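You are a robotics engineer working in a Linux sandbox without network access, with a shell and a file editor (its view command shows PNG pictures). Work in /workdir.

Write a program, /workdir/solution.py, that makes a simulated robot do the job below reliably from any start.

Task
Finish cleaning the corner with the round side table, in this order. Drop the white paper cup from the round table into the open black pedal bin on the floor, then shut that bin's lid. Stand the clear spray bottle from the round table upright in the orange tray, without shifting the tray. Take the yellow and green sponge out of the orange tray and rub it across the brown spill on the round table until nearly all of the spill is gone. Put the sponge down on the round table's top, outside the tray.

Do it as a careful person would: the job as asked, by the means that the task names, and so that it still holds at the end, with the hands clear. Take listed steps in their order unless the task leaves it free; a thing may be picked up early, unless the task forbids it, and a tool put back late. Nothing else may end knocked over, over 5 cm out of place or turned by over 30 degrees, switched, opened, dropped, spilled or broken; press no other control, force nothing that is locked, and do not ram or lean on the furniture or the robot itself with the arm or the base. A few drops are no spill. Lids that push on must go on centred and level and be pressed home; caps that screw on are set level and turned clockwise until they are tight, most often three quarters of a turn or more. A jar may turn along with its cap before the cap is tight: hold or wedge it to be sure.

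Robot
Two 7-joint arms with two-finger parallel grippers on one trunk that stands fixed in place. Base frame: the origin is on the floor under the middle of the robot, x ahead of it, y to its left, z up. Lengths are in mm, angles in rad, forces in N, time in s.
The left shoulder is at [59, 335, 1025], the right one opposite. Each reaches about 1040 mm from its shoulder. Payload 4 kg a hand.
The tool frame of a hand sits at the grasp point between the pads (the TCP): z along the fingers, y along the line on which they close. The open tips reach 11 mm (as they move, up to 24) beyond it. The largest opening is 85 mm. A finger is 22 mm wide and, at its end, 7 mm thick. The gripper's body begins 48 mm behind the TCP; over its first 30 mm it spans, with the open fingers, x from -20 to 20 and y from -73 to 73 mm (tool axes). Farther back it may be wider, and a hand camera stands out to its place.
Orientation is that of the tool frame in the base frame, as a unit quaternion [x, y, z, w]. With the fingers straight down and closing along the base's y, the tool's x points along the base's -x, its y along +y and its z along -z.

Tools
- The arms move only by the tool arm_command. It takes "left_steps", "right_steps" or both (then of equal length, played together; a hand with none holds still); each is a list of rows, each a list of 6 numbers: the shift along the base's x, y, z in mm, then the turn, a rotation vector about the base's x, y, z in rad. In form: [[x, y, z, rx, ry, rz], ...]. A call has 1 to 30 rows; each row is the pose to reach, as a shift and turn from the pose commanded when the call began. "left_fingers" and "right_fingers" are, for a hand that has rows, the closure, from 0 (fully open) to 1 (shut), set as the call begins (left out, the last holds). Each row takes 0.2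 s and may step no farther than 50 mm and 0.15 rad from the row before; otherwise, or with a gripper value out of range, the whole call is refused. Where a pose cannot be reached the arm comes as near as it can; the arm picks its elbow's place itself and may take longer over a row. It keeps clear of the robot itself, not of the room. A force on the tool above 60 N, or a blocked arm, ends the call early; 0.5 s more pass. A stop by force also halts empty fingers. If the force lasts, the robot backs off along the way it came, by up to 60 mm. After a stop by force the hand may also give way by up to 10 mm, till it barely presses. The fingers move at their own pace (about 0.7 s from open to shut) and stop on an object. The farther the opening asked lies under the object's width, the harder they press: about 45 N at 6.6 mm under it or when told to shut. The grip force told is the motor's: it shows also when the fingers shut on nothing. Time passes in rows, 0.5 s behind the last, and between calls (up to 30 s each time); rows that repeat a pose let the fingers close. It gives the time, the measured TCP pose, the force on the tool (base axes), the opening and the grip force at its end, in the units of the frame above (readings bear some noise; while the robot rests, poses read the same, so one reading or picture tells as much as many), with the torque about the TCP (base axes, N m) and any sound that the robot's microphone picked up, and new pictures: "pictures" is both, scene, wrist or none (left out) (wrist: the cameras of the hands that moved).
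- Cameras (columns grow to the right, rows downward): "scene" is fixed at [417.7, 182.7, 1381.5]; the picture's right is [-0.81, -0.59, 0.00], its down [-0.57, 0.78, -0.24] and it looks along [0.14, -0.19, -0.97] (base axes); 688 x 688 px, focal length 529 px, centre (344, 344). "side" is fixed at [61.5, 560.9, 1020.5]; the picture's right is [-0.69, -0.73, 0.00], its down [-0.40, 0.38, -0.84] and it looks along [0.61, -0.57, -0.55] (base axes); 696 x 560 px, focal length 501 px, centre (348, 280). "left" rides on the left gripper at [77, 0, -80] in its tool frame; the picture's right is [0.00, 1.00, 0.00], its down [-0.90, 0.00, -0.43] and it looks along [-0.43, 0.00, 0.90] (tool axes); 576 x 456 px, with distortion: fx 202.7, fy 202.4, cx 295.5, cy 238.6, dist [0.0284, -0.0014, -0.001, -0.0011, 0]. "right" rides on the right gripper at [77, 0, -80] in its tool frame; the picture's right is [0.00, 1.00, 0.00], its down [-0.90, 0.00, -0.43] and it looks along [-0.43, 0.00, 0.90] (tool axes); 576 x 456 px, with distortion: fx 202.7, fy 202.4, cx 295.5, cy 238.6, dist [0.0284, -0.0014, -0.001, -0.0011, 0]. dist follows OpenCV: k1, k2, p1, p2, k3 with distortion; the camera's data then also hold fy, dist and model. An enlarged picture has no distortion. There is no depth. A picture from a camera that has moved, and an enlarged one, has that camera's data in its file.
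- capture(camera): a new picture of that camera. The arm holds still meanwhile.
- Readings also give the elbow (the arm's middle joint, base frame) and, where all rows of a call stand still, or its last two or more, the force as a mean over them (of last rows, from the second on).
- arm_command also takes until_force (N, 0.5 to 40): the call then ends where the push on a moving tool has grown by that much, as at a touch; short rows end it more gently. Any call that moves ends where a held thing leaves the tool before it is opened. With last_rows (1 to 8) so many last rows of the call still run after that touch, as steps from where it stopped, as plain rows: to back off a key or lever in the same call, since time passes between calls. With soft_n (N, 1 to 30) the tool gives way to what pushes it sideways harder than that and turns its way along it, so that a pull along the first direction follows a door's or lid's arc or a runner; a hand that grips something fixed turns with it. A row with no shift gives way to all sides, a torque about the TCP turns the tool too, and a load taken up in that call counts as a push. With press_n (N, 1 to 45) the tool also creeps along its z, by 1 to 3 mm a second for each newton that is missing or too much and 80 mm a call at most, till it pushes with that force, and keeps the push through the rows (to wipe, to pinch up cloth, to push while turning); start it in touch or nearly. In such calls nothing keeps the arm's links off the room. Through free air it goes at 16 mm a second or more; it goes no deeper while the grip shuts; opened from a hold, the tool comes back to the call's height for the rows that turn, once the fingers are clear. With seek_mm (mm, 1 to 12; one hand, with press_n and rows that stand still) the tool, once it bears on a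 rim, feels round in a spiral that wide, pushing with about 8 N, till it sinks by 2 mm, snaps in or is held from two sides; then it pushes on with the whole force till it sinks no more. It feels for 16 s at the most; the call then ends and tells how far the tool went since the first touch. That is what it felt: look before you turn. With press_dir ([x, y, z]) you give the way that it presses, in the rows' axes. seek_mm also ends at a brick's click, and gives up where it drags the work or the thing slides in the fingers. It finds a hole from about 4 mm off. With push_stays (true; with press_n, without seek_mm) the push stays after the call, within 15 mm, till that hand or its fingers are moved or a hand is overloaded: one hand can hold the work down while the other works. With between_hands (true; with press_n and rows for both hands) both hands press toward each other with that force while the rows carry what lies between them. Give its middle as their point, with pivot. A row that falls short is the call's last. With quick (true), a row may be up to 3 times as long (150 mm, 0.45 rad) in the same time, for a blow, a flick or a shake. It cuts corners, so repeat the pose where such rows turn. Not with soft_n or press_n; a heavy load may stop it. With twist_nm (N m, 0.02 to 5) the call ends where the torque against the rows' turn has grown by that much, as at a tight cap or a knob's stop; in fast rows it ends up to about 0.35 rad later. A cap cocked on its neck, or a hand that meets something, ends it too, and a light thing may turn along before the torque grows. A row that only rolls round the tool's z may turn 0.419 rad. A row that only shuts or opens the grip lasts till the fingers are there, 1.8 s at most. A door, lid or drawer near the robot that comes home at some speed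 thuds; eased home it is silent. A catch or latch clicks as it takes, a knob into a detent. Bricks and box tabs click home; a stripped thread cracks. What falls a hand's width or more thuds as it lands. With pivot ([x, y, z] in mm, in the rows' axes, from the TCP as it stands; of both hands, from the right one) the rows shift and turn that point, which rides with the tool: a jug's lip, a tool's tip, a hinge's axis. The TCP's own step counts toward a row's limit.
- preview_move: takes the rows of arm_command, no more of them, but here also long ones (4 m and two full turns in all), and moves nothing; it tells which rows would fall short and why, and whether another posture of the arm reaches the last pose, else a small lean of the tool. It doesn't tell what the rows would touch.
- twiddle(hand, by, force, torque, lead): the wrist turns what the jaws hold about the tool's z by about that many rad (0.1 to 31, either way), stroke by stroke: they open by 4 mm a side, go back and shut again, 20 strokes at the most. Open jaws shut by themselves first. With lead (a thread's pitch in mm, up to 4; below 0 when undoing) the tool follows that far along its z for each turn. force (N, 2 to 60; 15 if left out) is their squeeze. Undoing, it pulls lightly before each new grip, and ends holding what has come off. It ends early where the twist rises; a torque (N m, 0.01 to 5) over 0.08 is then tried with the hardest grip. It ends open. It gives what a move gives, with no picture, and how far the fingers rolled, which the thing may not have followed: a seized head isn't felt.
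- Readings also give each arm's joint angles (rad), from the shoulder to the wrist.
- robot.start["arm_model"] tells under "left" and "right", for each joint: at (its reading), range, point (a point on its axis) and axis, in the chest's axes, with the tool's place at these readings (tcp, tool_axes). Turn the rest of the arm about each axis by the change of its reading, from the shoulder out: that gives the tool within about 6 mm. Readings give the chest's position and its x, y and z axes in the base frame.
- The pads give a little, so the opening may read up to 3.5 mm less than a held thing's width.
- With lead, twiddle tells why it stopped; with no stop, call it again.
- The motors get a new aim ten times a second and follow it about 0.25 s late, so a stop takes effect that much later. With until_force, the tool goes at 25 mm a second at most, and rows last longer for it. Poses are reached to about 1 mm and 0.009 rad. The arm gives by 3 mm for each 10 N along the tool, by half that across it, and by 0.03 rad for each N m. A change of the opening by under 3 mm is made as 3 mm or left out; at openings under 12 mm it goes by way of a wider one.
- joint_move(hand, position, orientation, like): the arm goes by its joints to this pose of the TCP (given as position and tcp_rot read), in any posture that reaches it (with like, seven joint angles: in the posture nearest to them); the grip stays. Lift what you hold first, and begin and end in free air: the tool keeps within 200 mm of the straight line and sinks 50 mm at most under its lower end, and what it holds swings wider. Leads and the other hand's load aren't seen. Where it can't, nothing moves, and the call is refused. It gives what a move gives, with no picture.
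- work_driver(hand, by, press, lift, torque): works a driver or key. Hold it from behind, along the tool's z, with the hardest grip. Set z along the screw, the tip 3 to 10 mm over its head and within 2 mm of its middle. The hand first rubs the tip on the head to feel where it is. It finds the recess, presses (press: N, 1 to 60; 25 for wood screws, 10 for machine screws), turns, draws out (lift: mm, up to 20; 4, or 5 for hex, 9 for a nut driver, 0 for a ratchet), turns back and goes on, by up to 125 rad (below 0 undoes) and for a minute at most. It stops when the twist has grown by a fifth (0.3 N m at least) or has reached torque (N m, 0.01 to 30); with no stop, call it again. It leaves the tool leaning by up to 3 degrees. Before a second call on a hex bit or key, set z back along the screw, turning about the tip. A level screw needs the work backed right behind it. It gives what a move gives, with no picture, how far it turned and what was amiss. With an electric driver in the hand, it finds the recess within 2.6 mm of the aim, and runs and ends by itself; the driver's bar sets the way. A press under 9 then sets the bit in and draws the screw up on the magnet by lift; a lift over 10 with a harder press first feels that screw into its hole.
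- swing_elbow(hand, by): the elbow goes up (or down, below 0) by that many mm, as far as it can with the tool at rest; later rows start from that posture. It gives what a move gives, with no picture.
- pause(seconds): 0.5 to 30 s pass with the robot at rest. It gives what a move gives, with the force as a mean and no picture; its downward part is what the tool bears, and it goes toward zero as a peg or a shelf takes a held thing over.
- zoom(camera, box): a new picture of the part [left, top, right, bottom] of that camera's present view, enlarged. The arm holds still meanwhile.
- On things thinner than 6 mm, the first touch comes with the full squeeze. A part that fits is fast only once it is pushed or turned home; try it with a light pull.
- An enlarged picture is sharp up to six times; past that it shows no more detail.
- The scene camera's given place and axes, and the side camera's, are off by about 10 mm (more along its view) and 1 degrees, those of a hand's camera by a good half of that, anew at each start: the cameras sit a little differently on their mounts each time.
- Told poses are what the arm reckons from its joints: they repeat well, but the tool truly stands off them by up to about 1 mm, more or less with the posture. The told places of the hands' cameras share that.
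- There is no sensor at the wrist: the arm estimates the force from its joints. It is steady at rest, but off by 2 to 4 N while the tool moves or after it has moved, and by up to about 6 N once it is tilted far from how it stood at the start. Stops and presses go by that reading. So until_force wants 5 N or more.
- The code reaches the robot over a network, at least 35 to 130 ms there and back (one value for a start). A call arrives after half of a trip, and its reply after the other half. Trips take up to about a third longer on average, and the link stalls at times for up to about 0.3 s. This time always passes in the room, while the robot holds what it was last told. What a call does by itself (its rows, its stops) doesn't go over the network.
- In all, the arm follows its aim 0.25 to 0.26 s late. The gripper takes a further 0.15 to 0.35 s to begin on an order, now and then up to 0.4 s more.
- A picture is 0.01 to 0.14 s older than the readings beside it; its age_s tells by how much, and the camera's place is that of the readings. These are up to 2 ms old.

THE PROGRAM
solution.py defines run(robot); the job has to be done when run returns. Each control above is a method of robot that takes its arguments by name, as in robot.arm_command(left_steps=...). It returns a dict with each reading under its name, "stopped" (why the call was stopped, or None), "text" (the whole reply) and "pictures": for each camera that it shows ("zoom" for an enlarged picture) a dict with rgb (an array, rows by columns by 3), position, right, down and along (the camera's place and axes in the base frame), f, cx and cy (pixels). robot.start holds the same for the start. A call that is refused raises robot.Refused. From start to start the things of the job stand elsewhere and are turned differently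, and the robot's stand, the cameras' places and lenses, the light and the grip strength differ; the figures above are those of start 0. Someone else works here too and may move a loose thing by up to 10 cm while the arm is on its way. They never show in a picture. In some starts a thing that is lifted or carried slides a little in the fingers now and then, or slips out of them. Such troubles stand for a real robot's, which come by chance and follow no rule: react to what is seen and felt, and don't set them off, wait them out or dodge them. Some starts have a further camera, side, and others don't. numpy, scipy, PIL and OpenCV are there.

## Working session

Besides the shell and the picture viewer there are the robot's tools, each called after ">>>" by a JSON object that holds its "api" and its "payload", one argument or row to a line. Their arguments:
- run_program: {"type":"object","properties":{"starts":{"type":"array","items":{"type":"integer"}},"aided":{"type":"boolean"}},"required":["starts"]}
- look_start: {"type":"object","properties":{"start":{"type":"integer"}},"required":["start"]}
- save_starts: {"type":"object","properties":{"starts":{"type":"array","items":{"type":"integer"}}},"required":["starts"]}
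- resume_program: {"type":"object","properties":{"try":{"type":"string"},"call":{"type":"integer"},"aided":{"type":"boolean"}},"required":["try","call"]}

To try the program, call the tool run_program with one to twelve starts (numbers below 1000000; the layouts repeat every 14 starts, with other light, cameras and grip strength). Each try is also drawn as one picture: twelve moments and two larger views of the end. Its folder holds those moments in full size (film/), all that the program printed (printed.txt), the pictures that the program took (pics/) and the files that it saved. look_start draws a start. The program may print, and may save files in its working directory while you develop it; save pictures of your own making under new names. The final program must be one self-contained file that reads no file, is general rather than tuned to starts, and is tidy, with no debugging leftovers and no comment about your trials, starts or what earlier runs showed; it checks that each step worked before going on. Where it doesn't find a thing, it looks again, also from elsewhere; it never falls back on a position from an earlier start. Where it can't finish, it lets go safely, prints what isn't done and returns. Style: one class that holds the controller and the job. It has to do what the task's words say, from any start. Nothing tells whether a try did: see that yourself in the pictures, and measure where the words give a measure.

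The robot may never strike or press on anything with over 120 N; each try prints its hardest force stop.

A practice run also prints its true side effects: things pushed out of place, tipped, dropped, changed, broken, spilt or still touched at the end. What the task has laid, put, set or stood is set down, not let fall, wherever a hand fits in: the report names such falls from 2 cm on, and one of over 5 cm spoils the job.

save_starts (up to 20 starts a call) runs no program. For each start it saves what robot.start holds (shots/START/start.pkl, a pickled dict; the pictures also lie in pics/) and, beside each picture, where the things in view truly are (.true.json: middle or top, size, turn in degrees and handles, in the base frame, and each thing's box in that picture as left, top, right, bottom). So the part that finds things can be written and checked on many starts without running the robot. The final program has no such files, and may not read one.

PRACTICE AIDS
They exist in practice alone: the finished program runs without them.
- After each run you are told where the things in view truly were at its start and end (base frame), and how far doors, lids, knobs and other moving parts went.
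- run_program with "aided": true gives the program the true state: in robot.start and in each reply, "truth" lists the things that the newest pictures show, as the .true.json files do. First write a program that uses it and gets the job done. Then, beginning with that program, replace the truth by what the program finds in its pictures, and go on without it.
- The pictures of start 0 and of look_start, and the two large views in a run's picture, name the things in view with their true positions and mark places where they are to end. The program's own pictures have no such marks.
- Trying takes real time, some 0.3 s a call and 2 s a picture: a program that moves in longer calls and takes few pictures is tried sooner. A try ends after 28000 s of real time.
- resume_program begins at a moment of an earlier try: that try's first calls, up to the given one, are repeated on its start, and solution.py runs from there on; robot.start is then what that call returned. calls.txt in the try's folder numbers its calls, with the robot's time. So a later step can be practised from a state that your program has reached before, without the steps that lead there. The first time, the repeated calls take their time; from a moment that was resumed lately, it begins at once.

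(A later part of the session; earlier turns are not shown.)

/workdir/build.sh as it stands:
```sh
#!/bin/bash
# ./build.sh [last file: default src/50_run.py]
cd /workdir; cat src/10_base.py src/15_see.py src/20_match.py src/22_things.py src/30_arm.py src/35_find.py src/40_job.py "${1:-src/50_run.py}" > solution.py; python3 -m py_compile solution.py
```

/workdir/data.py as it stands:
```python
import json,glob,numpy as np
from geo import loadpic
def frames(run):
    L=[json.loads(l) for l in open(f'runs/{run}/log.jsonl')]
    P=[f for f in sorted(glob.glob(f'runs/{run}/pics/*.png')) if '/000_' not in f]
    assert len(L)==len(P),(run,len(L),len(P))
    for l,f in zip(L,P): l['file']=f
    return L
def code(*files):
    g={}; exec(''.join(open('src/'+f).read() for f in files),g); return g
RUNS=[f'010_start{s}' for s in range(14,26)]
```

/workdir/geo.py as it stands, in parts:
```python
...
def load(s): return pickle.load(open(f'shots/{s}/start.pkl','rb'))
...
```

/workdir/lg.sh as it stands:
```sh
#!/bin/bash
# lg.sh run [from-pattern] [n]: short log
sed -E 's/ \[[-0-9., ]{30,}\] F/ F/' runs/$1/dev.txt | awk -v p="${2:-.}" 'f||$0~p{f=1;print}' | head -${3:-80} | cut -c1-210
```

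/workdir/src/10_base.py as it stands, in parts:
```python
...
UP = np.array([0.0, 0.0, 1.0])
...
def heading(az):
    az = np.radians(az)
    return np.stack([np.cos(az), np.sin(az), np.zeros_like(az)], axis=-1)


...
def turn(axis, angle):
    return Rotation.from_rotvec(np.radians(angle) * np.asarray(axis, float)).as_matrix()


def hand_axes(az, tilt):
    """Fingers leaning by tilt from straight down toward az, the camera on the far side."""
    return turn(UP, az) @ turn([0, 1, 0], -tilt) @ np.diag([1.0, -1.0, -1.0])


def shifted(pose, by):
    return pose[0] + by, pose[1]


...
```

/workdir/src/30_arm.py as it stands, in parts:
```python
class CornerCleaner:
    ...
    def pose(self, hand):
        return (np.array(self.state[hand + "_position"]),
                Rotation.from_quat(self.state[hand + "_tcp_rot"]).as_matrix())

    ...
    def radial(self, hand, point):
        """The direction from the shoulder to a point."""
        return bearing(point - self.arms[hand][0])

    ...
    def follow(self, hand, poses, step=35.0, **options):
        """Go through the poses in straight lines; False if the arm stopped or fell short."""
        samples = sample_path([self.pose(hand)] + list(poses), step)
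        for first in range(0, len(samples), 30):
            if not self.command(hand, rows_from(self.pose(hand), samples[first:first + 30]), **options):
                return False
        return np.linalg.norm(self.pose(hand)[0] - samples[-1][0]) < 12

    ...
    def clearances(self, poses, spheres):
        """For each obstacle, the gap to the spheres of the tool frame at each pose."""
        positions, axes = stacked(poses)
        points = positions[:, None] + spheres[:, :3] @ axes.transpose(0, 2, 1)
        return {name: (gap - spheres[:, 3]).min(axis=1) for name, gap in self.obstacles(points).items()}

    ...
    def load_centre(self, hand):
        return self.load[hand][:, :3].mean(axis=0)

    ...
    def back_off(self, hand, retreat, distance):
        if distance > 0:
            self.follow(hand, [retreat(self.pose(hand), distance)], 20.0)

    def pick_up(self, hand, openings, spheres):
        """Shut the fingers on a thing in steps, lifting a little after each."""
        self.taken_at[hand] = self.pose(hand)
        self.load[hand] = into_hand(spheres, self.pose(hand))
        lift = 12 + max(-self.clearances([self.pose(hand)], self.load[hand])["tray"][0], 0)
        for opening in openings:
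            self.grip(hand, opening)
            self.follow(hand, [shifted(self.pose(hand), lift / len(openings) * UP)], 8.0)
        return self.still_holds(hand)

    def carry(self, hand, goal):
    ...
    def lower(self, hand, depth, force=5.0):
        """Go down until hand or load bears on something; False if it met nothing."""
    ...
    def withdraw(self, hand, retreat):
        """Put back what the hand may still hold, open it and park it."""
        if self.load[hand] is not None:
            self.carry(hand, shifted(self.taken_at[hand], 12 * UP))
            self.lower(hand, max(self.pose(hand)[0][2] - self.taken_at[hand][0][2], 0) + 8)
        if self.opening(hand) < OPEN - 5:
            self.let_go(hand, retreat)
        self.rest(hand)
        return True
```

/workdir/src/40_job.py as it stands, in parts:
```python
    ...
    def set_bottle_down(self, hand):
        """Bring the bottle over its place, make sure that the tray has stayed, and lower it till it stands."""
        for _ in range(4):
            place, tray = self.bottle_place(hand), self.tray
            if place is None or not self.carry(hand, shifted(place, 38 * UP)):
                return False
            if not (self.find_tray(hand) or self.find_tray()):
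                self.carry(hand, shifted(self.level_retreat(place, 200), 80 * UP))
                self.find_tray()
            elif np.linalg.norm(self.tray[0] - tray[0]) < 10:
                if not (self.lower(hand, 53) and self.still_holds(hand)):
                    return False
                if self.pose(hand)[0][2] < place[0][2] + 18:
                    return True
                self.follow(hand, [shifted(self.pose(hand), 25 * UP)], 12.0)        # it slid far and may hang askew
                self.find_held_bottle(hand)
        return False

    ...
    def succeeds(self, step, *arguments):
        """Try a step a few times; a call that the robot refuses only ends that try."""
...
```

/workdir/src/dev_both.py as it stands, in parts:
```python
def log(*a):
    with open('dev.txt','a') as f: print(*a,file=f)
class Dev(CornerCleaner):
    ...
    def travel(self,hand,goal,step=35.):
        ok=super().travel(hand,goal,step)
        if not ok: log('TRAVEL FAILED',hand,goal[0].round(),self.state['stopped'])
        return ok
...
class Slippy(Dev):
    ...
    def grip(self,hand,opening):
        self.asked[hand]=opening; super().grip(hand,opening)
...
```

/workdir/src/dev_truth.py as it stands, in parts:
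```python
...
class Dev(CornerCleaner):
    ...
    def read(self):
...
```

```bash
cd /workdir; python3 an.py 025; for s in 100 104; do echo "== $s"; ./lg.sh 025_start$s INJECT 75 | cut -c1-170; done
```

```text
start100 miss:find_table/None; heard@78.8:command/grip/grip; miss:find_cup/None; stop@114.6:command/lower/press_lid_home; travel:right; FAIL:stand_the_bottle; miss:find_bottle/None; miss:find_bottle/left; miss:find_bottle/left; miss:find_bottle/right; miss:find_bottle/right; miss:find_bottle/None; stop@250.0:command/lower/lay_bottle_down; FAIL:stand_the_bottle; miss:find_bottle/None; miss:find_bottle/left; miss:find_bottle/left; miss:find_bottle/right; miss:find_bottle/right; miss:find_bottle/None; stop@352.3:command/lower/set_bottle_down; MOVED:bottle 265; spill[3142,3142]; stop@383.7:command/lower/set_sponge_down; MOVED:sponge 19; stop@416.7:command/lower/rub; stop@426.2:command/lower/rub; stop@434.1:command/lower/rub; stop@442.6:command/lower/rub; spill[0,3142]; stop@457.4:command/lower/set_sponge_down; MOVED:sponge 254
  no sheet ('025_start100', 70, 72)
start101 heard@71.1:command/grip/grip; miss:find_cup/None; stop@104.8:command/lower/press_lid_home; travel:right; FAIL:stand_the_bottle; miss:find_bottle/None; miss:find_bottle/left; miss:find_bottle/left; miss:find_bottle/right; miss:find_bottle/right; miss:find_bottle/None; FAIL:stand_the_bottle; miss:find_bottle/None; miss:find_bottle/left; miss:find_bottle/left; miss:find_bottle/right; miss:find_bottle/right; miss:find_bottle/None; stop@351.6:command/lower/set_bottle_down; MOVED:bottle 267; spill[2505,2505]; stop@392.8:command/lower/set_sponge_down; MOVED:sponge 19; stop@426.0:command/lower/rub; stop@435.6:command/lower/rub; stop@445.5:command/lower/rub; spill[0,2505]; stop@459.9:command/lower/set_sponge_down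; MOVED:sponge 222
  no sheet ('025_start101', 69, 71)
start102 heard@72.8:command/grip/grip; miss:find_cup/None; stop@107.1:command/lower/press_lid_home; heard@133.6:command/travel/travel; travel:right; FAIL:stand_the_bottle; miss:find_bottle/None; miss:find_bottle/left; miss:find_bottle/left; miss:find_bottle/right; miss:find_bottle/right; miss:find_bottle/None; stop@236.4:command/lower/lay_bottle_down; FAIL:stand_the_bottle; miss:find_bottle/None; miss:find_bottle/left; miss:find_bottle/left; miss:find_bottle/right; miss:find_bottle/right; miss:find_bottle/None; stop@334.6:command/lower/set_bottle_down; MOVED:bottle 245; spill[2612,2612]; stop@375.6:command/lower/set_sponge_down; MOVED:sponge 30; stop@410.5:command/lower/rub; stop@421.4:command/lower/rub; stop@430.8:command/lower/rub; spill[68,2612]; spill[70,2612]; spill[72,2612]; stop@449.9:command/lower/set_sponge_down; MOVED:sponge 214
  no sheet ('025_start102', 71, 73)
start103 heard@74.9:command/grip/grip; miss:find_cup/None; stop@107.5:command/lower/press_lid_home; heard@141.2:command/travel/travel; travel:right; FAIL:stand_the_bottle; miss:find_bottle/None; miss:find_bottle/left; miss:find_bottle/left; miss:find_bottle/right; miss:find_bottle/right; miss:find_bottle/None; stop@247.4:command/lower/lay_bottle_down; FAIL:stand_the_bottle; miss:find_bottle/None; miss:find_bottle/left; miss:find_bottle/left; miss:find_bottle/right; miss:find_bottle/right; miss:find_bottle/None; stop@357.1:command/lower/set_bottle_down; MOVED:bottle 250; spill[2501,2501]; stop@396.0:command/lower/set_sponge_down; MOVED:sponge 19; stop@428.8:command/lower/rub; stop@437.0:command/lower/rub; stop@446.8:command/lower/rub; spill[0,2501]; stop@461.2:command/lower/set_sponge_down; MOVED:sponge 260
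  no sheet ('025_start103', 69, 71)
start104 heard@77.3:command/grip/grip; miss:find_cup/None; stop@111.1:command/lower/press_lid_home; heard@148.3:command/travel/travel; travel:right; FAIL:stand_the_bottle; miss:find_bottle/None; miss:find_bottle/left; miss:find_bottle/left; miss:find_bottle/right; miss:find_bottle/right; miss:find_bottle/None; stop@255.4:command/lower/lay_bottle_down; FAIL:stand_the_bottle; miss:find_bottle/None; miss:find_bottle/left; miss:find_bottle/left; miss:find_bottle/right; miss:find_bottle/right; miss:find_bottle/None; stop@360.2:command/lower/set_bottle_down; MOVED:bottle 274; spill[3038,3038]; stop@390.6:command/lower/set_sponge_down; MOVED:sponge 16; stop@426.1:command/lower/rub; stop@436.4:command/lower/rub; stop@446.2:command/lower/rub; stop@457.6:command/lower/rub; spill[0,3038]; stop@471.7:command/lower/set_sponge_down; MOVED:sponge 277
  no sheet ('025_start104', 69, 71)
start105 heard@71.9:command/grip/grip; miss:find_cup/None; stop@105.4:command/lower/press_lid_home; travel:right; stop@146.1:command/lower/set_bottle_down; travel:left; stop@171.9:command/lower/withdraw; FAIL:stand_the_bottle; stop@201.7:command/lower/set_bottle_down; MOVED:bottle 247; spill[1912,1912]; stop@230.6:command/lower/set_sponge_down; MOVED:sponge 20; stop@263.9:command/lower/rub; stop@274.8:command/lower/rub; stop@285.2:command/lower/rub; stop@293.3:command/lower/rub; spill[8,1912]; stop@306.7:command/lower/set_sponge_down; MOVED:sponge 228
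  no sheet ('025_start105', 49, 51)
== 100
INJECT set_bottle_down 0.68
r 148.9 12 command/travel/travel [ 761 -156  689] F [-0.8, -0.9, -1.4] w 41.6 16.3 
r 150.1 1 command/travel/travel [ 761 -156  689] F [-1.3, -0.1, -0.4] w 50.0 0.0 
r 151.2 1 command/travel/travel [ 761 -156  689] F [-1.5, -0.2, -0.2] w 36.0 0.2 
TRAVEL FAILED right [830. -88. 646.] None
r 154.4 1 command/grip/grip [ 761 -156  689] F [-1.4, -0.1, -0.4] w 85.2 0.0 
r 156.1 5 command/back_off/let_go [ 674 -184  721] F [1.0, 0.5, -0.1] w 85.2 0.1 
r 159.8 12 command/travel/travel [ 371 -400  840] F [2.1, 0.3, -0.7] w 85.2 0.0 
STEP stand_the_bottle False
   find_bottle None False None
l 163.5 13 command/travel/travel [680 114 831] F [-0.7, 0.7, -1.1] w 85.2 0.1 
   find_bottle left False None
l 166.1 8 command/travel/travel [ 551 -101  832] F [0.9, 0.9, -0.5] w 85.2 0.1 
   find_bottle left False None
l 171.0 16 command/travel/travel [369 398 839] F [0.8, 0.2, -1.8] w 85.2 0.0 
r 173.4 8 command/travel/travel [ 618 -323  831] F [0.1, -1.0, 0.3] w 85.2 0.1 
   find_bottle right False None
r 176.4 8 command/travel/travel [554 -77 832] F [0.1, -1.8, -1.0] w 85.2 0.1 
   find_bottle right False None
r 179.8 11 command/travel/travel [ 370 -401  839] F [0.7, 0.6, 0.1] w 85.2 0.0 
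   find_bottle None False None
l 184.4 13 command/travel/travel [678 115 831] F [0.1, 0.4, -2.4] w 85.2 0.2 
l 186.9 8 command/travel/travel [ 550 -102  832] F [1.9, 1.1, -1.7] w 85.2 0.0 
l 191.5 18 command/travel/travel [370 400 840] F [-0.6, -0.1, -1.5] w 85.2 0.1 
r 197.3 8 command/travel/travel [ 618 -323  831] F [0.0, -0.7, -1.2] w 85.2 0.0 
r 200.3 8 command/travel/travel [554 -76 831] F [0.0, -2.4, 0.0] w 85.2 0.2 
r 203.5 11 command/travel/travel [ 369 -400  839] F [1.5, -0.5, -0.6] w 85.2 0.0 
   find_fallen_bottle None True [[716.3, -220.4, 543.0], [1.0, -0.1, 0.0]]
r 215.3 1 command/grip/grip [ 369 -400  840] F [-0.7, 0.2, -1.5] w 62.4 0.2 
r 219.4 13 command/travel/travel [ 703 -220  651] F [0.6, -1.3, -1.2] w 62.4 0.0 
   find_fallen_bottle right True [[716.7, -221.0, 542.3], [1.0, -0.1, 0.0]]
r 226.2 5 command/close_in/move_bottle [ 742 -222  606] F [-0.4, -1.8, -0.8] w 62.4 0.0 
   find_fallen_bottle right True [[717.6, -220.7, 541.0], [1.0, -0.1, 0.0]]
r 231.7 3 command/close_in/move_bottle [ 765 -225  578] F [-0.6, -0.1, -0.6] w 62.4 0.0 
   find_fallen_bottle right True [[718.1, -221.5, 542.0], [1.0, -0.1, 0.0]]
r 237.7 3 command/close_in/move_bottle [ 787 -227  550] F [-0.9, -1.7, 0.1] w 62.4 0.1 
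   find_fallen_bottle right True [[718.6, -221.6, 542.5], [1.0, -0.1, 0.0]]
r 243.7 1 command/grip/grip [ 787 -227  551] F [0.2, -0.9, 1.4] w 42.0 16.9 
r 244.7 2 command/pick_up/move_bottle [ 787 -228  562] F [0.2, -0.6, -2.6] w 42.0 17.2 
r 248.2 9 command/travel/travel [ 683 -143  570] F [-1.0, -0.5, -0.5] w 42.0 17.1 
r 250.0 4 command/lower/lay_bottle_down [ 684 -143  550] F [-0.7, -0.7, -1.8] w 41.6 15.7 ['stopped in row 4 (right hand): the force on the tool changed by as much as was
r 251.6 1 command/grip/grip [ 684 -143  551] F [0.0, 0.3, 0.5] w 85.2 0.0 
r 253.2 5 command/back_off/let_go [ 626 -134  620] F [0.2, -1.0, 0.0] w 85.2 0.1 
r 256.7 13 command/travel/travel [ 370 -400  840] F [1.2, -0.5, -1.9] w 85.2 0.0 
STEP stand_the_bottle False
   find_bottle None False [[615.3, -131.6, 542.3], [1.0, -0.2, -0.0]]
l 260.5 13 command/travel/travel [679 115 831] F [0.8, -1.0, -1.2] w 85.2 0.1 
   find_bottle left False [[615.3, -131.6, 542.3], [1.0, -0.2, -0.0]]
l 263.9 8 command/travel/travel [ 551 -102  831] F [1.6, -0.1, -1.6] w 85.2 0.1 
   find_bottle left False [[615.3, -131.6, 542.3], [1.0, -0.2, -0.0]]
l 268.2 16 command/travel/travel [370 400 841] F [0.8, 0.1, -2.3] w 85.2 0.1 
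r 271.4 8 command/travel/travel [ 617 -324  830] F [-1.0, -0.5, -0.6] w 85.2 0.1 
   find_bottle right False [[615.3, -131.6, 542.3], [1.0, -0.2, -0.0]]
r 275.0 8 command/travel/travel [555 -77 831] F [0.0, -0.8, -0.7] w 85.2 0.1 
   find_bottle right False [[615.3, -131.6, 542.3], [1.0, -0.2, -0.0]]
r 278.9 11 command/travel/travel [ 371 -400  840] F [0.9, -0.8, -1.2] w 85.2 0.1 
   find_bottle None False [[615.3, -131.6, 542.3], [1.0, -0.2, -0.0]]
l 285.7 13 command/travel/travel [679 115 832] F [-1.6, -0.6, -2.2] w 85.2 0.1 
l 288.4 8 command/travel/travel [ 550 -103  831] F [1.2, 0.5, -0.8] w 85.2 0.0 
l 292.4 16 command/travel/travel [370 401 840] F [0.6, -1.1, -2.3] w 85.2 0.0 
r 298.1 8 command/travel/travel [ 617 -323  831] F [-1.2, -0.4, 0.2] w 85.2 0.0 
r 301.6 8 command/travel/travel [554 -77 831] F [-0.8, -1.4, -0.8] w 85.2 0.0 
r 305.4 11 command/travel/travel [ 370 -400  841] F [0.4, -1.1, -0.2] w 85.2 0.0 
   find_fallen_bottle None True [[614.9, -127.1, 545.1], [1.0, -0.2, -0.0]]
r 316.5 1 command/grip/grip [ 371 -400  840] F [-0.6, -0.9, -2.3] w 62.4 0.1 
r 320.6 13 command/travel/travel [ 701 -143  682] F [-0.9, -0.8, -1.3] w 62.4 0.1 
   find_fallen_bottle right True [[616.6, -128.3, 542.5], [1.0, -0.2, -0.0]]
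r 326.4 5 command/close_in/move_bottle [ 704 -144  620] F [0.0, -0.4, -0.5] w 62.4 0.2 
   find_fallen_bottle right True [[616.7, -128.7, 542.5], [1.0, -0.2, -0.0]]
r 331.4 3 command/close_in/move_bottle [ 704 -144  584] F [0.1, -0.8, 0.2] w 62.4 0.0 
   find_fallen_bottle right True [[616.6, -129.1, 542.0], [1.0, -0.2, -0.0]]
r 336.7 3 command/close_in/move_bottle [ 703 -144  547] F [0.5, -0.4, 0.2] w 62.4 0.1 
   find_fallen_bottle right True [[616.7, -129.0, 542.2], [1.0, -0.2, -0.0]]
r 342.9 1 command/grip/grip [ 702 -143  548] F [-0.3, -0.9, 0.4] w 40.4 14.0 
r 344.0 2 command/pick_up/move_bottle [ 703 -143  560] F [-0.3, -2.0, -4.3] w 40.4 13.3 
== 104
INJECT set_bottle_down 0.44
r 146.6 9 command/travel/travel [ 662 -154  690] F [1.6, 0.0, -0.8] w 41.5 20.2 
r 148.3 1 command/travel/travel [ 662 -154  690] F [0.7, -1.5, -0.3] w 49.9 0.2 ['heard: thud']
r 149.7 1 command/travel/travel [ 662 -154  690] F [0.7, -1.6, -0.4] w 36.0 0.1 
TRAVEL FAILED right [841. -36. 646.] None
r 153.2 1 command/grip/grip [ 662 -154  690] F [0.6, -1.5, -0.3] w 85.3 0.1 
r 154.8 5 command/back_off/let_go [ 575 -175  721] F [0.3, -0.6, -0.6] w 85.3 0.0 
r 159.3 18 command/travel/travel [ 370 -400  840] F [0.6, 0.1, -0.2] w 85.3 0.0 
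STEP stand_the_bottle False
   find_bottle None False None
l 162.7 11 command/travel/travel [620 122 832] F [1.4, 1.2, -2.5] w 85.3 0.0 
   find_bottle left False None
l 165.8 8 command/travel/travel [480 -91 830] F [0.5, -0.5, -1.6] w 85.3 0.0 
   find_bottle left False None
l 170.7 15 command/travel/travel [370 400 840] F [1.0, 0.3, -0.1] w 85.3 0.1 
r 175.7 8 command/travel/travel [ 551 -329  832] F [0.0, -0.1, -0.4] w 85.3 0.1 
   find_bottle right False None
r 179.0 8 command/travel/travel [482 -85 831] F [1.1, -0.9, -0.5] w 85.3 0.1 
   find_bottle right False None
r 182.3 10 command/travel/travel [ 369 -400  840] F [0.2, 0.1, 1.0] w 85.3 0.1 
   find_bottle None False None
l 189.0 11 command/travel/travel [619 122 832] F [-0.3, 1.1, -2.2] w 85.3 0.0 
l 192.5 8 command/travel/travel [481 -90 831] F [-0.5, -1.3, -1.5] w 85.3 0.0 
l 197.3 15 command/travel/travel [369 399 841] F [1.1, 0.8, -1.0] w 85.3 0.1 
r 202.1 8 command/travel/travel [ 551 -329  831] F [-0.3, -1.6, -1.4] w 85.3 0.0 
r 206.0 8 command/travel/travel [482 -85 830] F [0.6, -0.7, -0.2] w 85.3 0.0 
r 209.2 10 command/travel/travel [ 369 -400  840] F [0.4, 0.8, 0.2] w 85.3 0.1 
   find_fallen_bottle None True [[641.7, -212.4, 540.2], [1.0, -0.2, 0.0]]
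r 221.9 1 command/grip/grip [ 370 -400  840] F [-0.4, -0.7, -0.6] w 62.3 0.0 
r 225.1 11 command/travel/travel [ 638 -211  656] F [0.3, -0.3, 0.1] w 62.3 0.1 
   find_fallen_bottle right True [[641.2, -211.5, 541.5], [1.0, -0.2, 0.0]]
r 231.1 5 command/close_in/move_bottle [ 670 -217  608] F [0.4, 0.0, -0.2] w 62.3 0.0 
   find_fallen_bottle right True [[641.7, -211.7, 541.0], [1.0, -0.2, 0.0]]
r 236.7 3 command/close_in/move_bottle [ 691 -219  579] F [0.8, -0.9, 0.6] w 62.3 0.1 
   find_fallen_bottle right True [[641.7, -211.7, 540.8], [1.0, -0.2, 0.0]]
r 242.7 3 command/close_in/move_bottle [ 711 -224  550] F [0.2, 0.5, -1.0] w 62.3 0.0 
   find_fallen_bottle right True [[641.7, -210.7, 543.5], [1.0, -0.2, -0.0]]
r 249.0 1 command/grip/grip [ 711 -224  551] F [0.3, 0.6, -0.9] w 42.0 20.7 
r 250.0 2 command/pick_up/move_bottle [ 710 -224  562] F [1.0, 0.4, -2.3] w 42.9 21.5 
r 253.6 8 command/travel/travel [ 634 -207  570] F [0.5, -0.7, -1.7] w 42.9 22.8 
r 255.4 4 command/lower/lay_bottle_down [ 634 -206  550] F [-0.1, -0.5, 0.6] w 42.9 21.8 ['stopped in row 4 (right hand): the force on the tool changed by as much as was 
r 257.4 1 command/grip/grip [ 634 -207  550] F [0.3, -0.6, -0.3] w 85.3 0.1 
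r 259.0 5 command/back_off/let_go [ 587 -229  624] F [0.3, -0.5, 0.6] w 85.3 0.2 
r 262.0 11 command/travel/travel [ 370 -400  840] F [-0.8, -1.8, -1.0] w 85.3 0.0 
STEP stand_the_bottle False
   find_bottle None False [[569.4, -235.8, 543.3], [0.9, 0.4, 0.0]]
l 265.6 11 command/travel/travel [619 121 831] F [1.3, 0.9, -2.0] w 85.3 0.0 
   find_bottle left False [[569.4, -235.8, 543.3], [0.9, 0.4, 0.0]]
l 269.2 8 command/travel/travel [481 -90 831] F [1.7, -2.0, -0.6] w 85.3 0.0 
   find_bottle left False [[569.4, -235.8, 543.3], [0.9, 0.4, 0.0]]
l 274.0 15 command/travel/travel [370 400 840] F [0.2, -0.4, -1.2] w 85.3 0.0 
r 279.8 8 command/travel/travel [ 551 -329  832] F [0.4, -0.3, 0.2] w 85.3 0.1 
   find_bottle right False [[569.4, -235.8, 543.3], [0.9, 0.4, 0.0]]
r 283.2 8 command/travel/travel [482 -83 831] F [0.0, -0.7, 0.0] w 85.3 0.0 
   find_bottle right False [[569.4, -235.8, 543.3], [0.9, 0.4, 0.0]]
r 286.4 10 command/travel/travel [ 370 -402  840] F [-0.2, -0.7, 0.7] w 85.3 0.1 
   find_bottle None False [[569.4, -235.8, 543.3], [0.9, 0.4, 0.0]]
l 292.8 11 command/travel/travel [619 121 831] F [1.7, 1.3, -1.6] w 85.3 0.0 
l 295.6 8 command/travel/travel [480 -90 832] F [1.3, -1.9, -1.0] w 85.3 0.2 
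l 299.7 15 command/travel/travel [369 401 839] F [0.4, 1.1, -0.7] w 85.3 0.0 
r 304.7 8 command/travel/travel [ 551 -328  831] F [0.0, -1.1, -0.8] w 85.3 0.1 
r 308.4 8 command/travel/travel [481 -84 831] F [0.3, 0.1, -0.5] w 85.3 0.0 
r 311.6 10 command/travel/travel [ 370 -400  840] F [-0.6, -0.5, -0.5] w 85.3 0.1 
   find_fallen_bottle None True [[571.9, -238.9, 538.5], [0.9, 0.4, 0.0]]
r 323.4 1 command/grip/grip [ 370 -401  840] F [-0.4, -1.1, 0.7] w 62.3 0.0 
r 327.3 11 command/travel/travel [ 652 -201  679] F [0.4, -0.5, -0.1] w 62.3 0.1 
   find_fallen_bottle right True [[571.8, -238.3, 540.2], [0.9, 0.4, 0.0]]
r 334.0 5 command/close_in/move_bottle [ 650 -198  618] F [0.4, -1.2, -0.1] w 62.3 0.1 
   find_fallen_bottle right True [[571.3, -236.1, 542.3], [0.9, 0.4, -0.0]]
r 339.1 3 command/close_in/move_bottle [ 652 -199  584] F [-0.2, -1.2, 0.1] w 62.3 0.1 
   find_fallen_bottle right True [[571.2, -236.0, 542.1], [0.9, 0.4, -0.0]]
r 344.8 3 command/close_in/move_bottle [ 650 -199  549] F [0.5, -1.6, 0.4] w 62.3 0.2 
   find_fallen_bottle right True [[571.3, -236.1, 542.4], [0.9, 0.4, -0.0]]
r 350.8 1 command/grip/grip [ 650 -199  549] F [0.6, -1.4, -0.3] w 41.5 20.2 
r 351.9 2 command/pick_up/move_bottle [ 650 -199  560] F [1.5, -0.1, -1.5] w 41.5 20.0 Traceback (most recent call last):
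  File "/workdir/an.py", line 33, in <module>
    tdet.sheet(ims,9 if len(ims)>12 else 6,210 if len(ims)>12 else 310)
    ~~~~~~~~~~^^^^^^^^^^^^^^^^^^^^^^^^^^^^^^^^^^^^^^^^^^^^^^^^^^^^^^^^^
  File "/workdir/tdet.py", line 37, in sheet
    ims=[cv2.resize(i,(w,int(w*i.shape[0]/i.shape[1])),interpolation=cv2.INTER_AREA) for i in ims]; h=max(len(i) for i in ims)
                                                                                                      ~~~^^^^^^^^^^^^^^^^^^^^^
ValueError: max() iterable argument is empty
```

```bash
cd /workdir && for s in 100 104 105; do echo "== $s"; ls runs/025_start$s/pics | tr '\n' ' '; echo; done; cat mont.py; ./lg.sh 025_start105 INJECT 45 | cut -c1-190; ./lg.sh 025_start104 "r 351.9" 14 | cut -c1-190;  ./lg.sh 025_start102 "find_spill" 70 | cut -c1-150 | tail -50
```

```text
== 100
000_left.json 000_left.png 000_right.json 000_right.png 000_scene.json 000_scene.png 000_side.json 000_side.png 007_scene.json 007_scene.png 010_left.json 010_left.png 014_zoom.json 014_zoom.png 017_left.json 017_left.png 021_left.json 021_left.png 027_right.json 027_right.png 030_right.json 030_right.png 035_scene.json 035_scene.png 036_zoom.json 036_zoom.png 041_right.json 041_right.png 043_right.json 043_right.png 046_right.json 046_right.png 048_right.json 048_right.png 056_right.json 056_right.png 063_zoom.json 063_zoom.png 064_zoom.json 064_zoom.png 065_scene.json 065_scene.png 070_left.json 070_left.png 087_scene.json 087_scene.png 088_zoom.json 088_zoom.png 091_right.json 091_right.png 093_right.json 093_right.png 096_right.json 096_right.png 098_right.json 098_right.png 106_right.json 106_right.png 107_scene.json 107_scene.png 114_zoom.json 114_zoom.png 117_left.json 117_left.png 120_left.json 120_left.png 126_right.json 126_right.png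 129_right.json 129_right.png 132_zoom.json 132_zoom.png 133_zoom.json 133_zoom.png 137_left.json 137_left.png 140_left.json 140_left.png 147_right.json 147_right.png 150_right.json 150_right.png 159_right.json 159_right.png 161_right.json 161_right.png 164_right.json 164_right.png 166_right.json 166_right.png 177_zoom.json 177_zoom.png 181_left.json 181_left.png 184_left.json 184_left.png 189_right.json 189_right.png 193_right.json 193_right.png 197_zoom.json 197_zoom.png 198_zoom.json 198_zoom.png 201_left.json 201_left.png 204_left.json 204_left.png 211_right.json 211_right.png 214_right.json 214_right.png 222_right.json 222_right.png 225_right.json 225_right.png 227_right.json 227_right.png 229_right.json 229_right.png 235_right.json 235_right.png 239_right.json 239_right.png 242_zoom.json 242_zoom.png 243_zoom.json 243_zoom.png 247_left.json 247_left.png 249_left.json 249_left.png 251_left.json 251_left.png 253_left.json 253_left.png 264_left.json 264_left.png 269_right.json 269_right.png 271_right.json 271_right.png 273_right.json 273_right.png 276_right.json 276_right.png 305_right.json 305_right.png 311_right.json 311_right.png 314_zoom.json 314_zoom.png 
== 104
000_left.json 000_left.png 000_right.json 000_right.png 000_scene.json 000_scene.png 000_side.json 000_side.png 007_scene.json 007_scene.png 008_zoom.json 008_zoom.png 011_left.json 011_left.png 015_left.json 015_left.png 022_right.json 022_right.png 026_right.json 026_right.png 031_scene.json 031_scene.png 032_zoom.json 032_zoom.png 037_right.json 037_right.png 039_right.json 039_right.png 042_right.json 042_right.png 044_right.json 044_right.png 051_right.json 051_right.png 057_zoom.json 057_zoom.png 058_zoom.json 058_zoom.png 059_scene.json 059_scene.png 063_left.json 063_left.png 081_scene.json 081_scene.png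 082_zoom.json 082_zoom.png 085_right.json 085_right.png 088_right.json 088_right.png 090_right.json 090_right.png 092_right.json 092_right.png 100_right.json 100_right.png 101_scene.json 101_scene.png 108_zoom.json 108_zoom.png 111_left.json 111_left.png 114_left.json 114_left.png 121_right.json 121_right.png 124_right.json 124_right.png 129_zoom.json 129_zoom.png 130_zoom.json 130_zoom.png 133_left.json 133_left.png 137_left.json 137_left.png 143_right.json 143_right.png 147_right.json 147_right.png 155_right.json 155_right.png 157_right.json 157_right.png 160_right.json 160_right.png 162_right.json 162_right.png 173_zoom.json 173_zoom.png 177_left.json 177_left.png 180_left.json 180_left.png 187_right.json 187_right.png 190_right.json 190_right.png 194_zoom.json 194_zoom.png 195_zoom.json 195_zoom.png 198_left.json 198_left.png 202_left.json 202_left.png 208_right.json 208_right.png 211_right.json 211_right.png 219_right.json 219_right.png 222_right.json 222_right.png 224_right.json 224_right.png 226_right.json 226_right.png 232_right.json 232_right.png 236_right.json 236_right.png 239_zoom.json 239_zoom.png 240_zoom.json 240_zoom.png 244_left.json 244_left.png 246_left.json 246_left.png 248_left.json 248_left.png 250_left.json 250_left.png 261_left.json 261_left.png 266_right.json 266_right.png 268_right.json 268_right.png 270_right.json 270_right.png 272_right.json 272_right.png 302_right.json 302_right.png 308_right.json 308_right.png 311_zoom.json 311_zoom.png 
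== 105
000_left.json 000_left.png 000_right.json 000_right.png 000_scene.json 000_scene.png 000_side.json 000_side.png 007_scene.json 007_scene.png 008_zoom.json 008_zoom.png 011_left.json 011_left.png 015_left.json 015_left.png 021_right.json 021_right.png 025_right.json 025_right.png 030_scene.json 030_scene.png 031_zoom.json 031_zoom.png 036_right.json 036_right.png 038_right.json 038_right.png 041_right.json 041_right.png 043_right.json 043_right.png 050_right.json 050_right.png 056_zoom.json 056_zoom.png 057_zoom.json 057_zoom.png 058_scene.json 058_scene.png 063_left.json 063_left.png 080_scene.json 080_scene.png 081_zoom.json 081_zoom.png 084_right.json 084_right.png 087_right.json 087_right.png 089_right.json 089_right.png 091_right.json 091_right.png 099_right.json 099_right.png 100_scene.json 100_scene.png 103_right.json 103_right.png 106_right.json 106_right.png 107_zoom.json 107_zoom.png 111_left.json 111_left.png 141_right.json 141_right.png 151_zoom.json 151_zoom.png 155_right.json 155_right.png 157_right.json 157_right.png 159_right.json 159_right.png 161_right.json 161_right.png 167_right.json 167_right.png 172_right.json 172_right.png 175_zoom.json 175_zoom.png 176_zoom.json 176_zoom.png 179_left.json 179_left.png 182_left.json 182_left.png 184_left.json 184_left.png 186_left.json 186_left.png 197_left.json 197_left.png 203_right.json 203_right.png 205_right.json 205_right.png 207_right.json 207_right.png 209_right.json 209_right.png 239_right.json 239_right.png 246_right.json 246_right.png 249_zoom.json 249_zoom.png 
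import sys
from PIL import Image, ImageDraw
def mont(out,files,cols=3,size=560,gamma=1.0):
    ims=[Image.open(f).convert('RGB') for f in files]
    for i,im in enumerate(ims):
        s=size/im.width; ims[i]=im.resize((size,int(im.height*s)),Image.LANCZOS)
        if gamma!=1: ims[i]=ims[i].point(lambda x:int(255*(x/255)**gamma))
    h=max(i.height for i in ims); rows=(len(ims)+cols-1)//cols
    W=Image.new('RGB',(size*min(cols,len(ims)),h*rows))
    for i,im in enumerate(ims):
        ImageDraw.Draw(im).text((3,3),'/'.join(files[i].split('/')[-3:])[-40:],fill=(255,255,0))
        W.paste(im,(size*(i%cols),h*(i//cols)))
    W.save(out)
if __name__=='__main__':
    mont(sys.argv[1],sys.argv[5:],int(sys.argv[2]),int(sys.argv[3]),float(sys.argv[4]))
INJECT set_bottle_down 0.13
r 137.2 2 command/travel/travel [ 676 -383  626] F [-0.5, 1.2, -3.2] w 41.6 17.4 
r 138.4 1 command/travel/travel [ 676 -383  626] F [-0.2, 1.3, -2.3] w 50.0 0.3 
r 140.3 1 command/travel/travel [ 675 -384  626] F [-0.6, 0.7, -1.9] w 41.3 16.7 
TRAVEL FAILED right [ 795. -192.  646.] None
r 144.4 15 command/travel/travel [ 794 -192  646] F [0.8, 1.1, -2.9] w 40.9 15.9 
   find_tray right True [[800.1, -105.6, 521.0], -57.0]
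r 146.1 7 command/lower/set_bottle_down [ 796 -192  632] F [0.9, 0.9, -0.4] w 40.9 15.6 ['stopped in row 4 (right hand): the force on the tool changed by as much as was asked; the commanded 
r 147.3 3 command/set_bottle_down/move_bottle [ 795 -192  657] F [-0.2, 1.3, -3.7] w 40.9 16.1 
l 151.9 14 command/travel/travel [673  28 830] F [1.6, 0.6, -0.7] w 85.0 0.0 
TRAVEL FAILED left [ 520. -174.  831.] None
l 158.8 14 command/travel/travel [371 399 840] F [1.1, 1.4, -0.3] w 85.0 0.0 
r 162.7 2 command/travel/travel [ 793 -198  682] F [0.4, -0.1, -3.0] w 40.9 14.8 
   find_tray right True [[800.1, -105.6, 521.0], -57.0]
r 165.5 7 command/lower/set_bottle_down [ 795 -198  631] F [0.9, 0.6, -0.6] w 40.9 15.0 
r 170.7 21 command/travel/travel [ 670 -402  623] F [-0.1, 2.4, 8.1] w 40.9 15.8 
r 171.9 4 command/lower/withdraw [ 671 -402  618] F [-0.2, 0.0, -3.7] w 40.9 15.3 ['stopped in row 3 (right hand): the force on the tool changed by as much as was asked; the commanded pose n
r 173.5 1 command/grip/grip [ 671 -402  618] F [0.0, 0.6, -2.2] w 84.7 0.1 
r 175.1 5 command/back_off/let_go [ 582 -392  650] F [0.1, 0.9, -1.9] w 85.0 0.1 
r 178.9 9 command/travel/travel [ 370 -400  838] F [0.4, -0.1, 0.1] w 84.7 0.1 
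STEP stand_the_bottle False
   find_bottle None True [[672.5, -400.3, 521.0], [0.0, 0.0, 1.0]]
r 182.9 13 command/travel/travel [ 539 -386  651] F [-0.1, 0.2, -0.5] w 84.7 0.1 
   find_bottle right True [[674.4, -401.9, 521.0], [0.0, 0.0, 1.0]]
r 187.1 5 command/close_in/move_bottle [ 600 -394  629] F [-0.5, 0.5, -1.8] w 84.7 0.1 
   find_bottle right True [[674.9, -402.0, 521.0], [0.0, 0.0, 1.0]]
r 189.6 3 command/close_in/move_bottle [ 635 -398  617] F [-0.7, 1.5, -0.7] w 84.7 0.0 
   find_bottle right True [[674.0, -401.5, 521.0], [0.0, 0.0, 1.0]]
r 191.9 3 command/close_in/move_bottle [ 670 -400  606] F [-1.8, 1.8, -0.8] w 85.0 0.1 
   find_bottle right True [[673.7, -402.2, 521.0], [0.0, 0.0, 1.0]]
r 193.7 1 command/grip/grip [ 670 -401  606] F [-1.0, 2.5, -1.1] w 40.9 16.8 
r 194.7 2 command/pick_up/move_bottle [ 670 -400  617] F [-0.1, 0.4, -3.6] w 40.9 17.0 
r 198.9 16 command/travel/travel [ 795 -191  647] F [0.9, 0.3, -2.0] w 40.9 16.3 
   find_tray right True [[800.1, -105.6, 521.0], -57.0]
r 201.7 7 command/lower/set_bottle_down [ 795 -192  608] F [0.5, -0.1, -2.0] w 40.9 16.2 ['stopped in row 7 (right hand): the force on the tool changed by as much as was asked; the commanded
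r 203.1 1 command/grip/grip [ 795 -192  608] F [0.5, -0.3, -1.7] w 85.0 0.0 
r 204.8 5 command/back_off/let_go [ 706 -209  640] F [0.9, -0.5, -0.6] w 85.0 0.0 
   find_bottle right True [[799.7, -190.2, 524.0], [0.0, 0.0, 1.0]]
r 208.6 13 command/travel/travel [ 370 -399  840] F [0.4, -0.5, 0.6] w 85.0 0.0 
STEP stand_the_bottle True
   find_spill None True [1912, 1912]
   find_sponge None True [[768.2, -56.0, 540.0], -45.2]
l 214.2 17 command/travel/travel [745 -32 686] F [0.3, -0.5, -1.6] w 85.0 0.1 
   find_sponge left True [[769.3, -55.1, 540.0], -44.5]
l 217.5 5 command/close_in/take_sponge [754 -41 626] F [0.3, -0.2, -0.1] w 85.0 0.2 
r 351.9 2 command/pick_up/move_bottle [ 650 -199  560] F [1.5, -0.1, -1.5] w 41.5 20.0 
r 357.3 22 command/travel/travel [785 -76 649] F [0.8, -0.5, -1.8] w 41.5 20.3 
   find_tray right True [[782.4, 14.2, 521.0], -49.7]
r 360.2 7 command/lower/set_bottle_down [786 -76 612] F [-0.2, -1.8, 2.0] w 41.5 20.0 ['stopped in row 7 (right hand): the force on the tool changed by as much as was asked; the commanded po
r 361.8 1 command/grip/grip [786 -76 612] F [0.6, -2.0, 1.1] w 85.3 0.2 
r 363.4 5 command/back_off/let_go [ 711 -127  645] F [0.2, -1.0, 0.1] w 85.3 0.2 
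   find_bottle right True [[791.6, -70.1, 524.0], [0.0, 0.0, 1.0]]
r 367.5 14 command/travel/travel [ 370 -400  840] F [-0.1, -0.6, 0.3] w 85.3 0.1 
STEP stand_the_bottle True
   find_spill None True [3038, 3038]
   find_sponge None True [[743.5, 58.0, 540.0], -38.8]
l 372.1 15 command/travel/travel [718  78 687] F [1.5, -0.3, -1.8] w 85.3 0.0 
   find_sponge left True [[743.2, 59.0, 540.0], -38.7]
l 375.8 5 command/close_in/take_sponge [727  72 625] F [0.2, 0.2, -1.3] w 85.3 0.0 
   find_sponge left True [[839.5, 18.0, 540.0], -44.7]
l 367.0 1 command/grip/grip [836  22 558] F [0.8, 0.6, 3.0] w 52.6 4.1 
l 368.5 1 command/pick_up/take_sponge [837  22 564] F [0.3, -0.1, 0.0] w 52.6 3.9 
l 370.7 1 command/grip/grip [837  22 564] F [-0.1, 0.2, 1.2] w 42.1 5.8 
l 371.6 1 command/pick_up/take_sponge [836  22 569] F [1.7, 1.0, -0.4] w 42.1 4.9 
l 374.2 7 command/travel/travel [821 -13 568] F [0.0, -1.1, -0.2] w 42.1 5.1 
l 375.6 3 command/lower/set_sponge_down [822 -15 562] F [1.6, 0.0, 2.4] w 42.1 5.9 ['stopped in row 3 (left hand): the force on the tool changed by as
l 377.5 1 command/grip/grip [821 -13 561] F [0.5, 0.2, -0.8] w 85.3 0.1 
l 379.1 5 command/back_off/let_go [794 -14 646] F [1.2, -0.1, -0.2] w 85.3 0.1 
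   find_sponge left True [[827.8, -9.6, 540.0], 1.0]
l 383.8 18 command/travel/travel [371 400 841] F [1.2, 0.3, -1.1] w 85.3 0.0 
r 388.9 17 command/travel/travel [790 -11 684] F [1.0, 0.1, -1.6] w 85.3 0.1 
   find_sponge right True [[827.8, -9.2, 540.0], 0.5]
r 392.9 5 command/close_in/take_sponge [805  -8 624] F [1.9, -1.5, 0.2] w 85.3 0.1 
   find_sponge right True [[828.2, -9.4, 540.0], 1.2]
r 395.1 3 command/close_in/take_sponge [814 -10 591] F [-0.1, 1.0, -0.2] w 85.3 0.2 
   find_sponge right True [[827.9, -9.8, 540.0], 1.1]
r 397.4 3 command/close_in/take_sponge [823 -11 557] F [1.1, -2.6, 0.9] w 85.3 0.1 
   find_sponge right True [[829.1, -8.3, 540.0], -0.1]
r 399.3 1 command/grip/grip [823  -9 559] F [1.2, -1.9, 1.7] w 51.5 4.7 
r 400.0 1 command/pick_up/take_sponge [823 -10 562] F [0.6, 1.6, -0.7] w 51.1 3.6 
r 401.2 1 command/grip/grip [823 -10 564] F [1.8, 0.7, 1.0] w 42.8 5.9 
r 402.0 1 command/pick_up/take_sponge [823 -10 569] F [1.1, -0.6, -1.0] w 42.5 5.0 
r 409.2 24 command/travel/travel [ 778 -266  566] F [1.3, -0.3, -1.0] w 42.5 5.4 
r 410.5 3 command/lower/rub [ 778 -266  559] F [0.4, -1.5, 1.0] w 42.8 5.6 ['stopped in row 3 (right hand): the force on the tool changed by as much a
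r 415.5 22 command/rub/wipe_the_spill [ 779 -259  551] F [-0.8, 7.1, 8.4] w 43.2 7.8 
r 417.3 2 command/rub/wipe_the_spill [ 778 -267  561] F [0.8, 1.2, -2.6] w 42.8 4.6 
r 420.1 7 command/travel/travel [ 707 -285  565] F [0.2, -3.2, 0.5] w 42.5 4.7 
r 421.4 3 command/lower/rub [ 708 -284  560] F [1.2, -1.1, 1.0] w 42.8 5.7 ['stopped in row 3 (right hand): the force on the tool changed by as much a
r 426.2 20 command/rub/wipe_the_spill [ 709 -278  552] F [-0.7, 4.3, 8.2] w 43.2 7.0 
r 427.3 2 command/rub/wipe_the_spill [ 706 -284  562] F [2.4, -1.2, -2.0] w 42.5 5.2 
r 429.7 8 command/travel/travel [ 795 -237  566] F [0.1, -1.2, -3.2] w 42.5 4.5 
r 430.8 3 command/lower/rub [ 795 -237  562] F [1.3, -0.9, 1.1] w 42.5 5.2 ['stopped in row 2 (right hand): the force on the tool changed by as much a
r 434.1 14 command/rub/wipe_the_spill [ 795 -230  552] F [-3.8, 2.9, 8.3] w 43.2 7.5 
r 435.9 2 command/rub/wipe_the_spill [ 796 -238  564] F [2.0, -0.2, -2.7] w 42.5 5.4 
r 440.2 14 command/travel/travel [ 581 -240  650] F [0.4, 0.0, 0.1] w 42.5 4.8 
   find_spill right True [68, 2612]
r 441.4 1 command/travel/travel [ 582 -240  651] F [0.7, -0.5, -0.5] w 42.5 4.9 
   find_spill right True [70, 2612]
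r 442.7 1 command/travel/travel [ 582 -240  651] F [1.8, -1.7, -0.6] w 42.5 4.6 
   find_spill right True [72, 2612]
STEP wipe_the_spill True
r 448.5 10 command/travel/travel [ 747 -210  567] F [0.1, -0.5, -1.2] w 42.5 4.9 
r 449.9 3 command/lower/set_sponge_down [ 749 -210  561] F [0.7, -1.7, 2.7] w 42.8 6.0 ['stopped in row 3 (right hand): the force on the tool changed 
r 451.3 1 command/grip/grip [ 748 -210  560] F [0.4, -2.3, -0.3] w 85.3 0.0 
r 453.6 5 command/back_off/let_go [ 726 -214  646] F [1.9, 0.1, 0.9] w 85.3 0.1 
   find_sponge right True [[752.2, -207.8, 537.0], 11.0]
r 457.2 13 command/travel/travel [ 370 -400  840] F [0.2, 0.4, -0.1] w 85.3 0.1 
   find_sponge None True [[752.6, -207.7, 537.0], 10.8]
STEP put_the_sponge_down True
```

```bash
cd /workdir && P=runs/025_start; python3 mont.py v/a.png 5 380 0.8 ${P}100/pics/{088,114,177,242,314}_zoom.png ${P}104/pics/{082,108,173,239,311}_zoom.png
```

```text
(no output)
```

View /workdir/v/a.png

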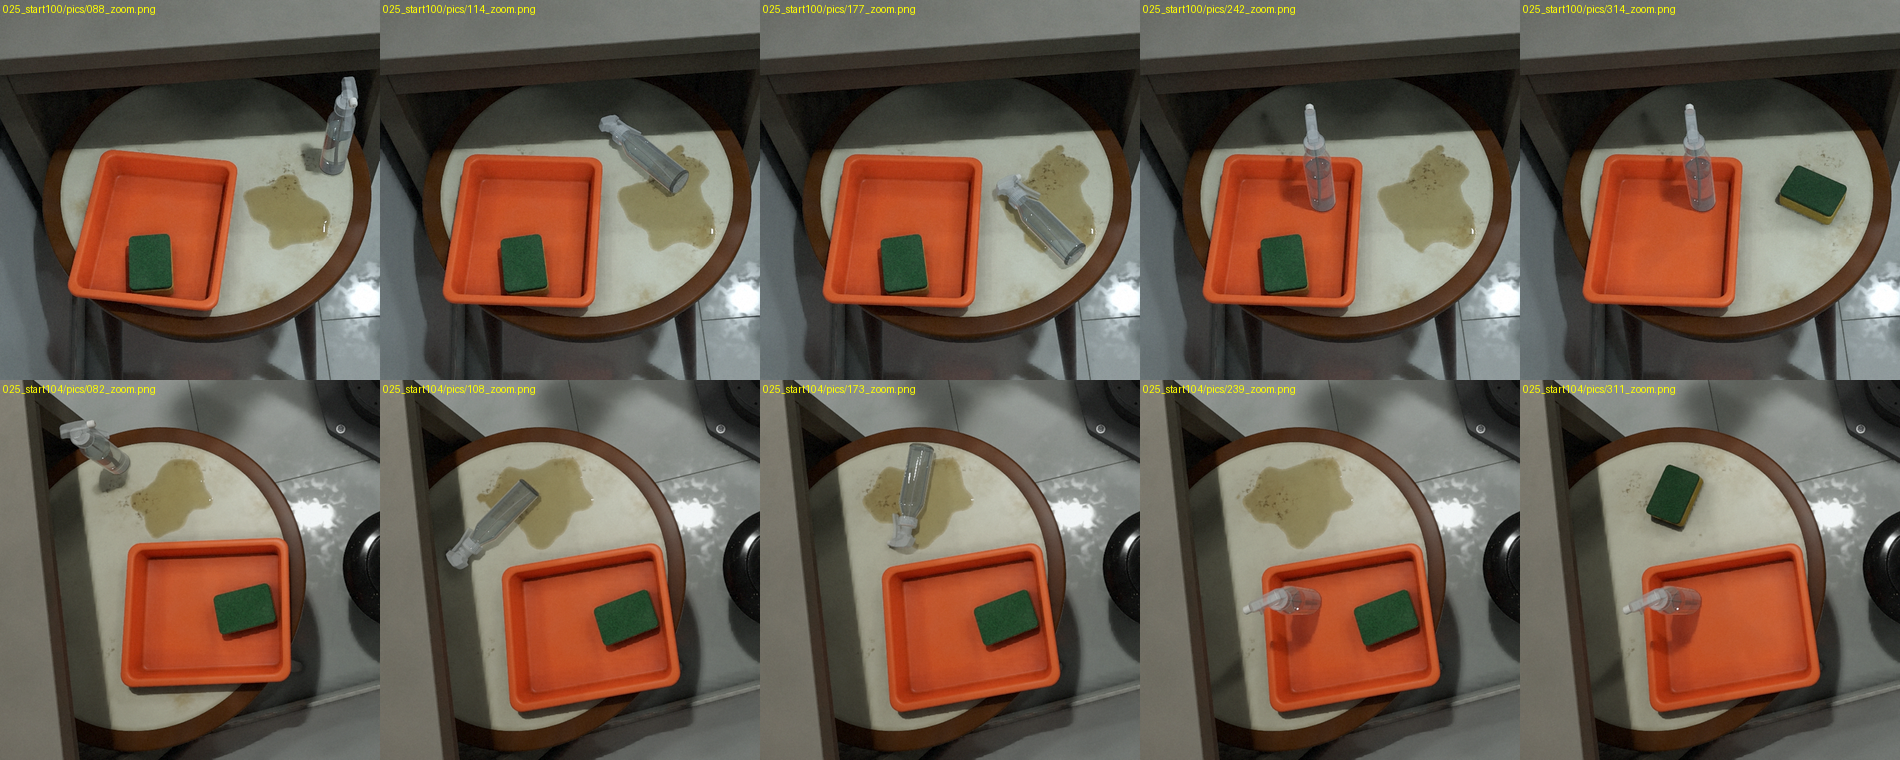

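```bash
cd /workdir && python3 - <<'E'
p='src/30_arm.py'; s=open(p).read()
s=s.replace("""            self.carry(hand, shifted(self.taken_at[hand], 12 * UP))
""","""            self.carry(hand, shifted(self.taken_at[hand], self.lift(hand, "table") * UP))
""")
s=s.replace("""        lift = 12 + max(-self.clearances([self.pose(hand)], self.load[hand])["tray"][0], 0)
        for opening in openings:
            self.grip(hand, opening)
            self.follow(hand, [shifted(self.pose(hand), lift / len(openings) * UP)], 8.0)
""","""        for opening in openings:
            self.grip(hand, opening)
            self.follow(hand, [shifted(self.pose(hand), self.lift(hand, "tray") / len(openings) * UP)], 8.0)
""")
s=s.replace("""    def pick_up(self, hand""",'''    def lift(self, hand, obstacle):
        """How far over the pose in which it was taken the load is clear of an obstacle."""
        return 12 + max(-self.clearances([self.taken_at[hand]], self.load[hand])[obstacle][0], 0)

    def pick_up(self, hand''')
open(p,'w').write(s)
p='src/40_job.py'; s=open(p).read()
s=s.replace("self.lower(hand, 53)","self.lower(hand, 63)")
open(p,'w').write(s)
E
cat > src/exp_topple.py <<'E'

class Topple(Dev):
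    """practice only: lays the cup on its side once"""
    done=False
    def bring_over_bin(self,hand):
        if self.done: return super().bring_over_bin(hand)
        self.done=True
        rng=np.random.default_rng(int(abs(sum(self.robot.start['left_position']))*10)+SEED)
        spot=self.table-90*heading(-45)-125*heading(45)
        p,a=self.pose(hand); az=self.radial(hand,spot)+rng.uniform(-50,50)
        tilt=np.degrees(np.arccos(-a[2,2]))
        axes=hand_axes(az,tilt+52) if rng.random()<0.5 else turn(heading(az),rng.choice([-50,50]))@hand_axes(az,tilt)
        goal=(spot+52*UP-axes@self.load_centre(hand),axes)
        log('INJECT topple',self.travel(hand,goal,22.))
        self.grip(hand,40); self.back_off(hand,backed,60); self.load[hand]=None
        return False
    def work(self):
        all([self.succeeds(self.wake, hand) for hand in self.arms]) and self.succeeds(self.survey)
        print(self.succeeds(self.bin_the_cup))
SEED=0
def run(robot):
    Topple(robot).work()
E
cat src/dev_log.py src/exp_topple.py > src/dev_both.py && ./build.sh src/dev_both.py
```

```text
(no output)
```

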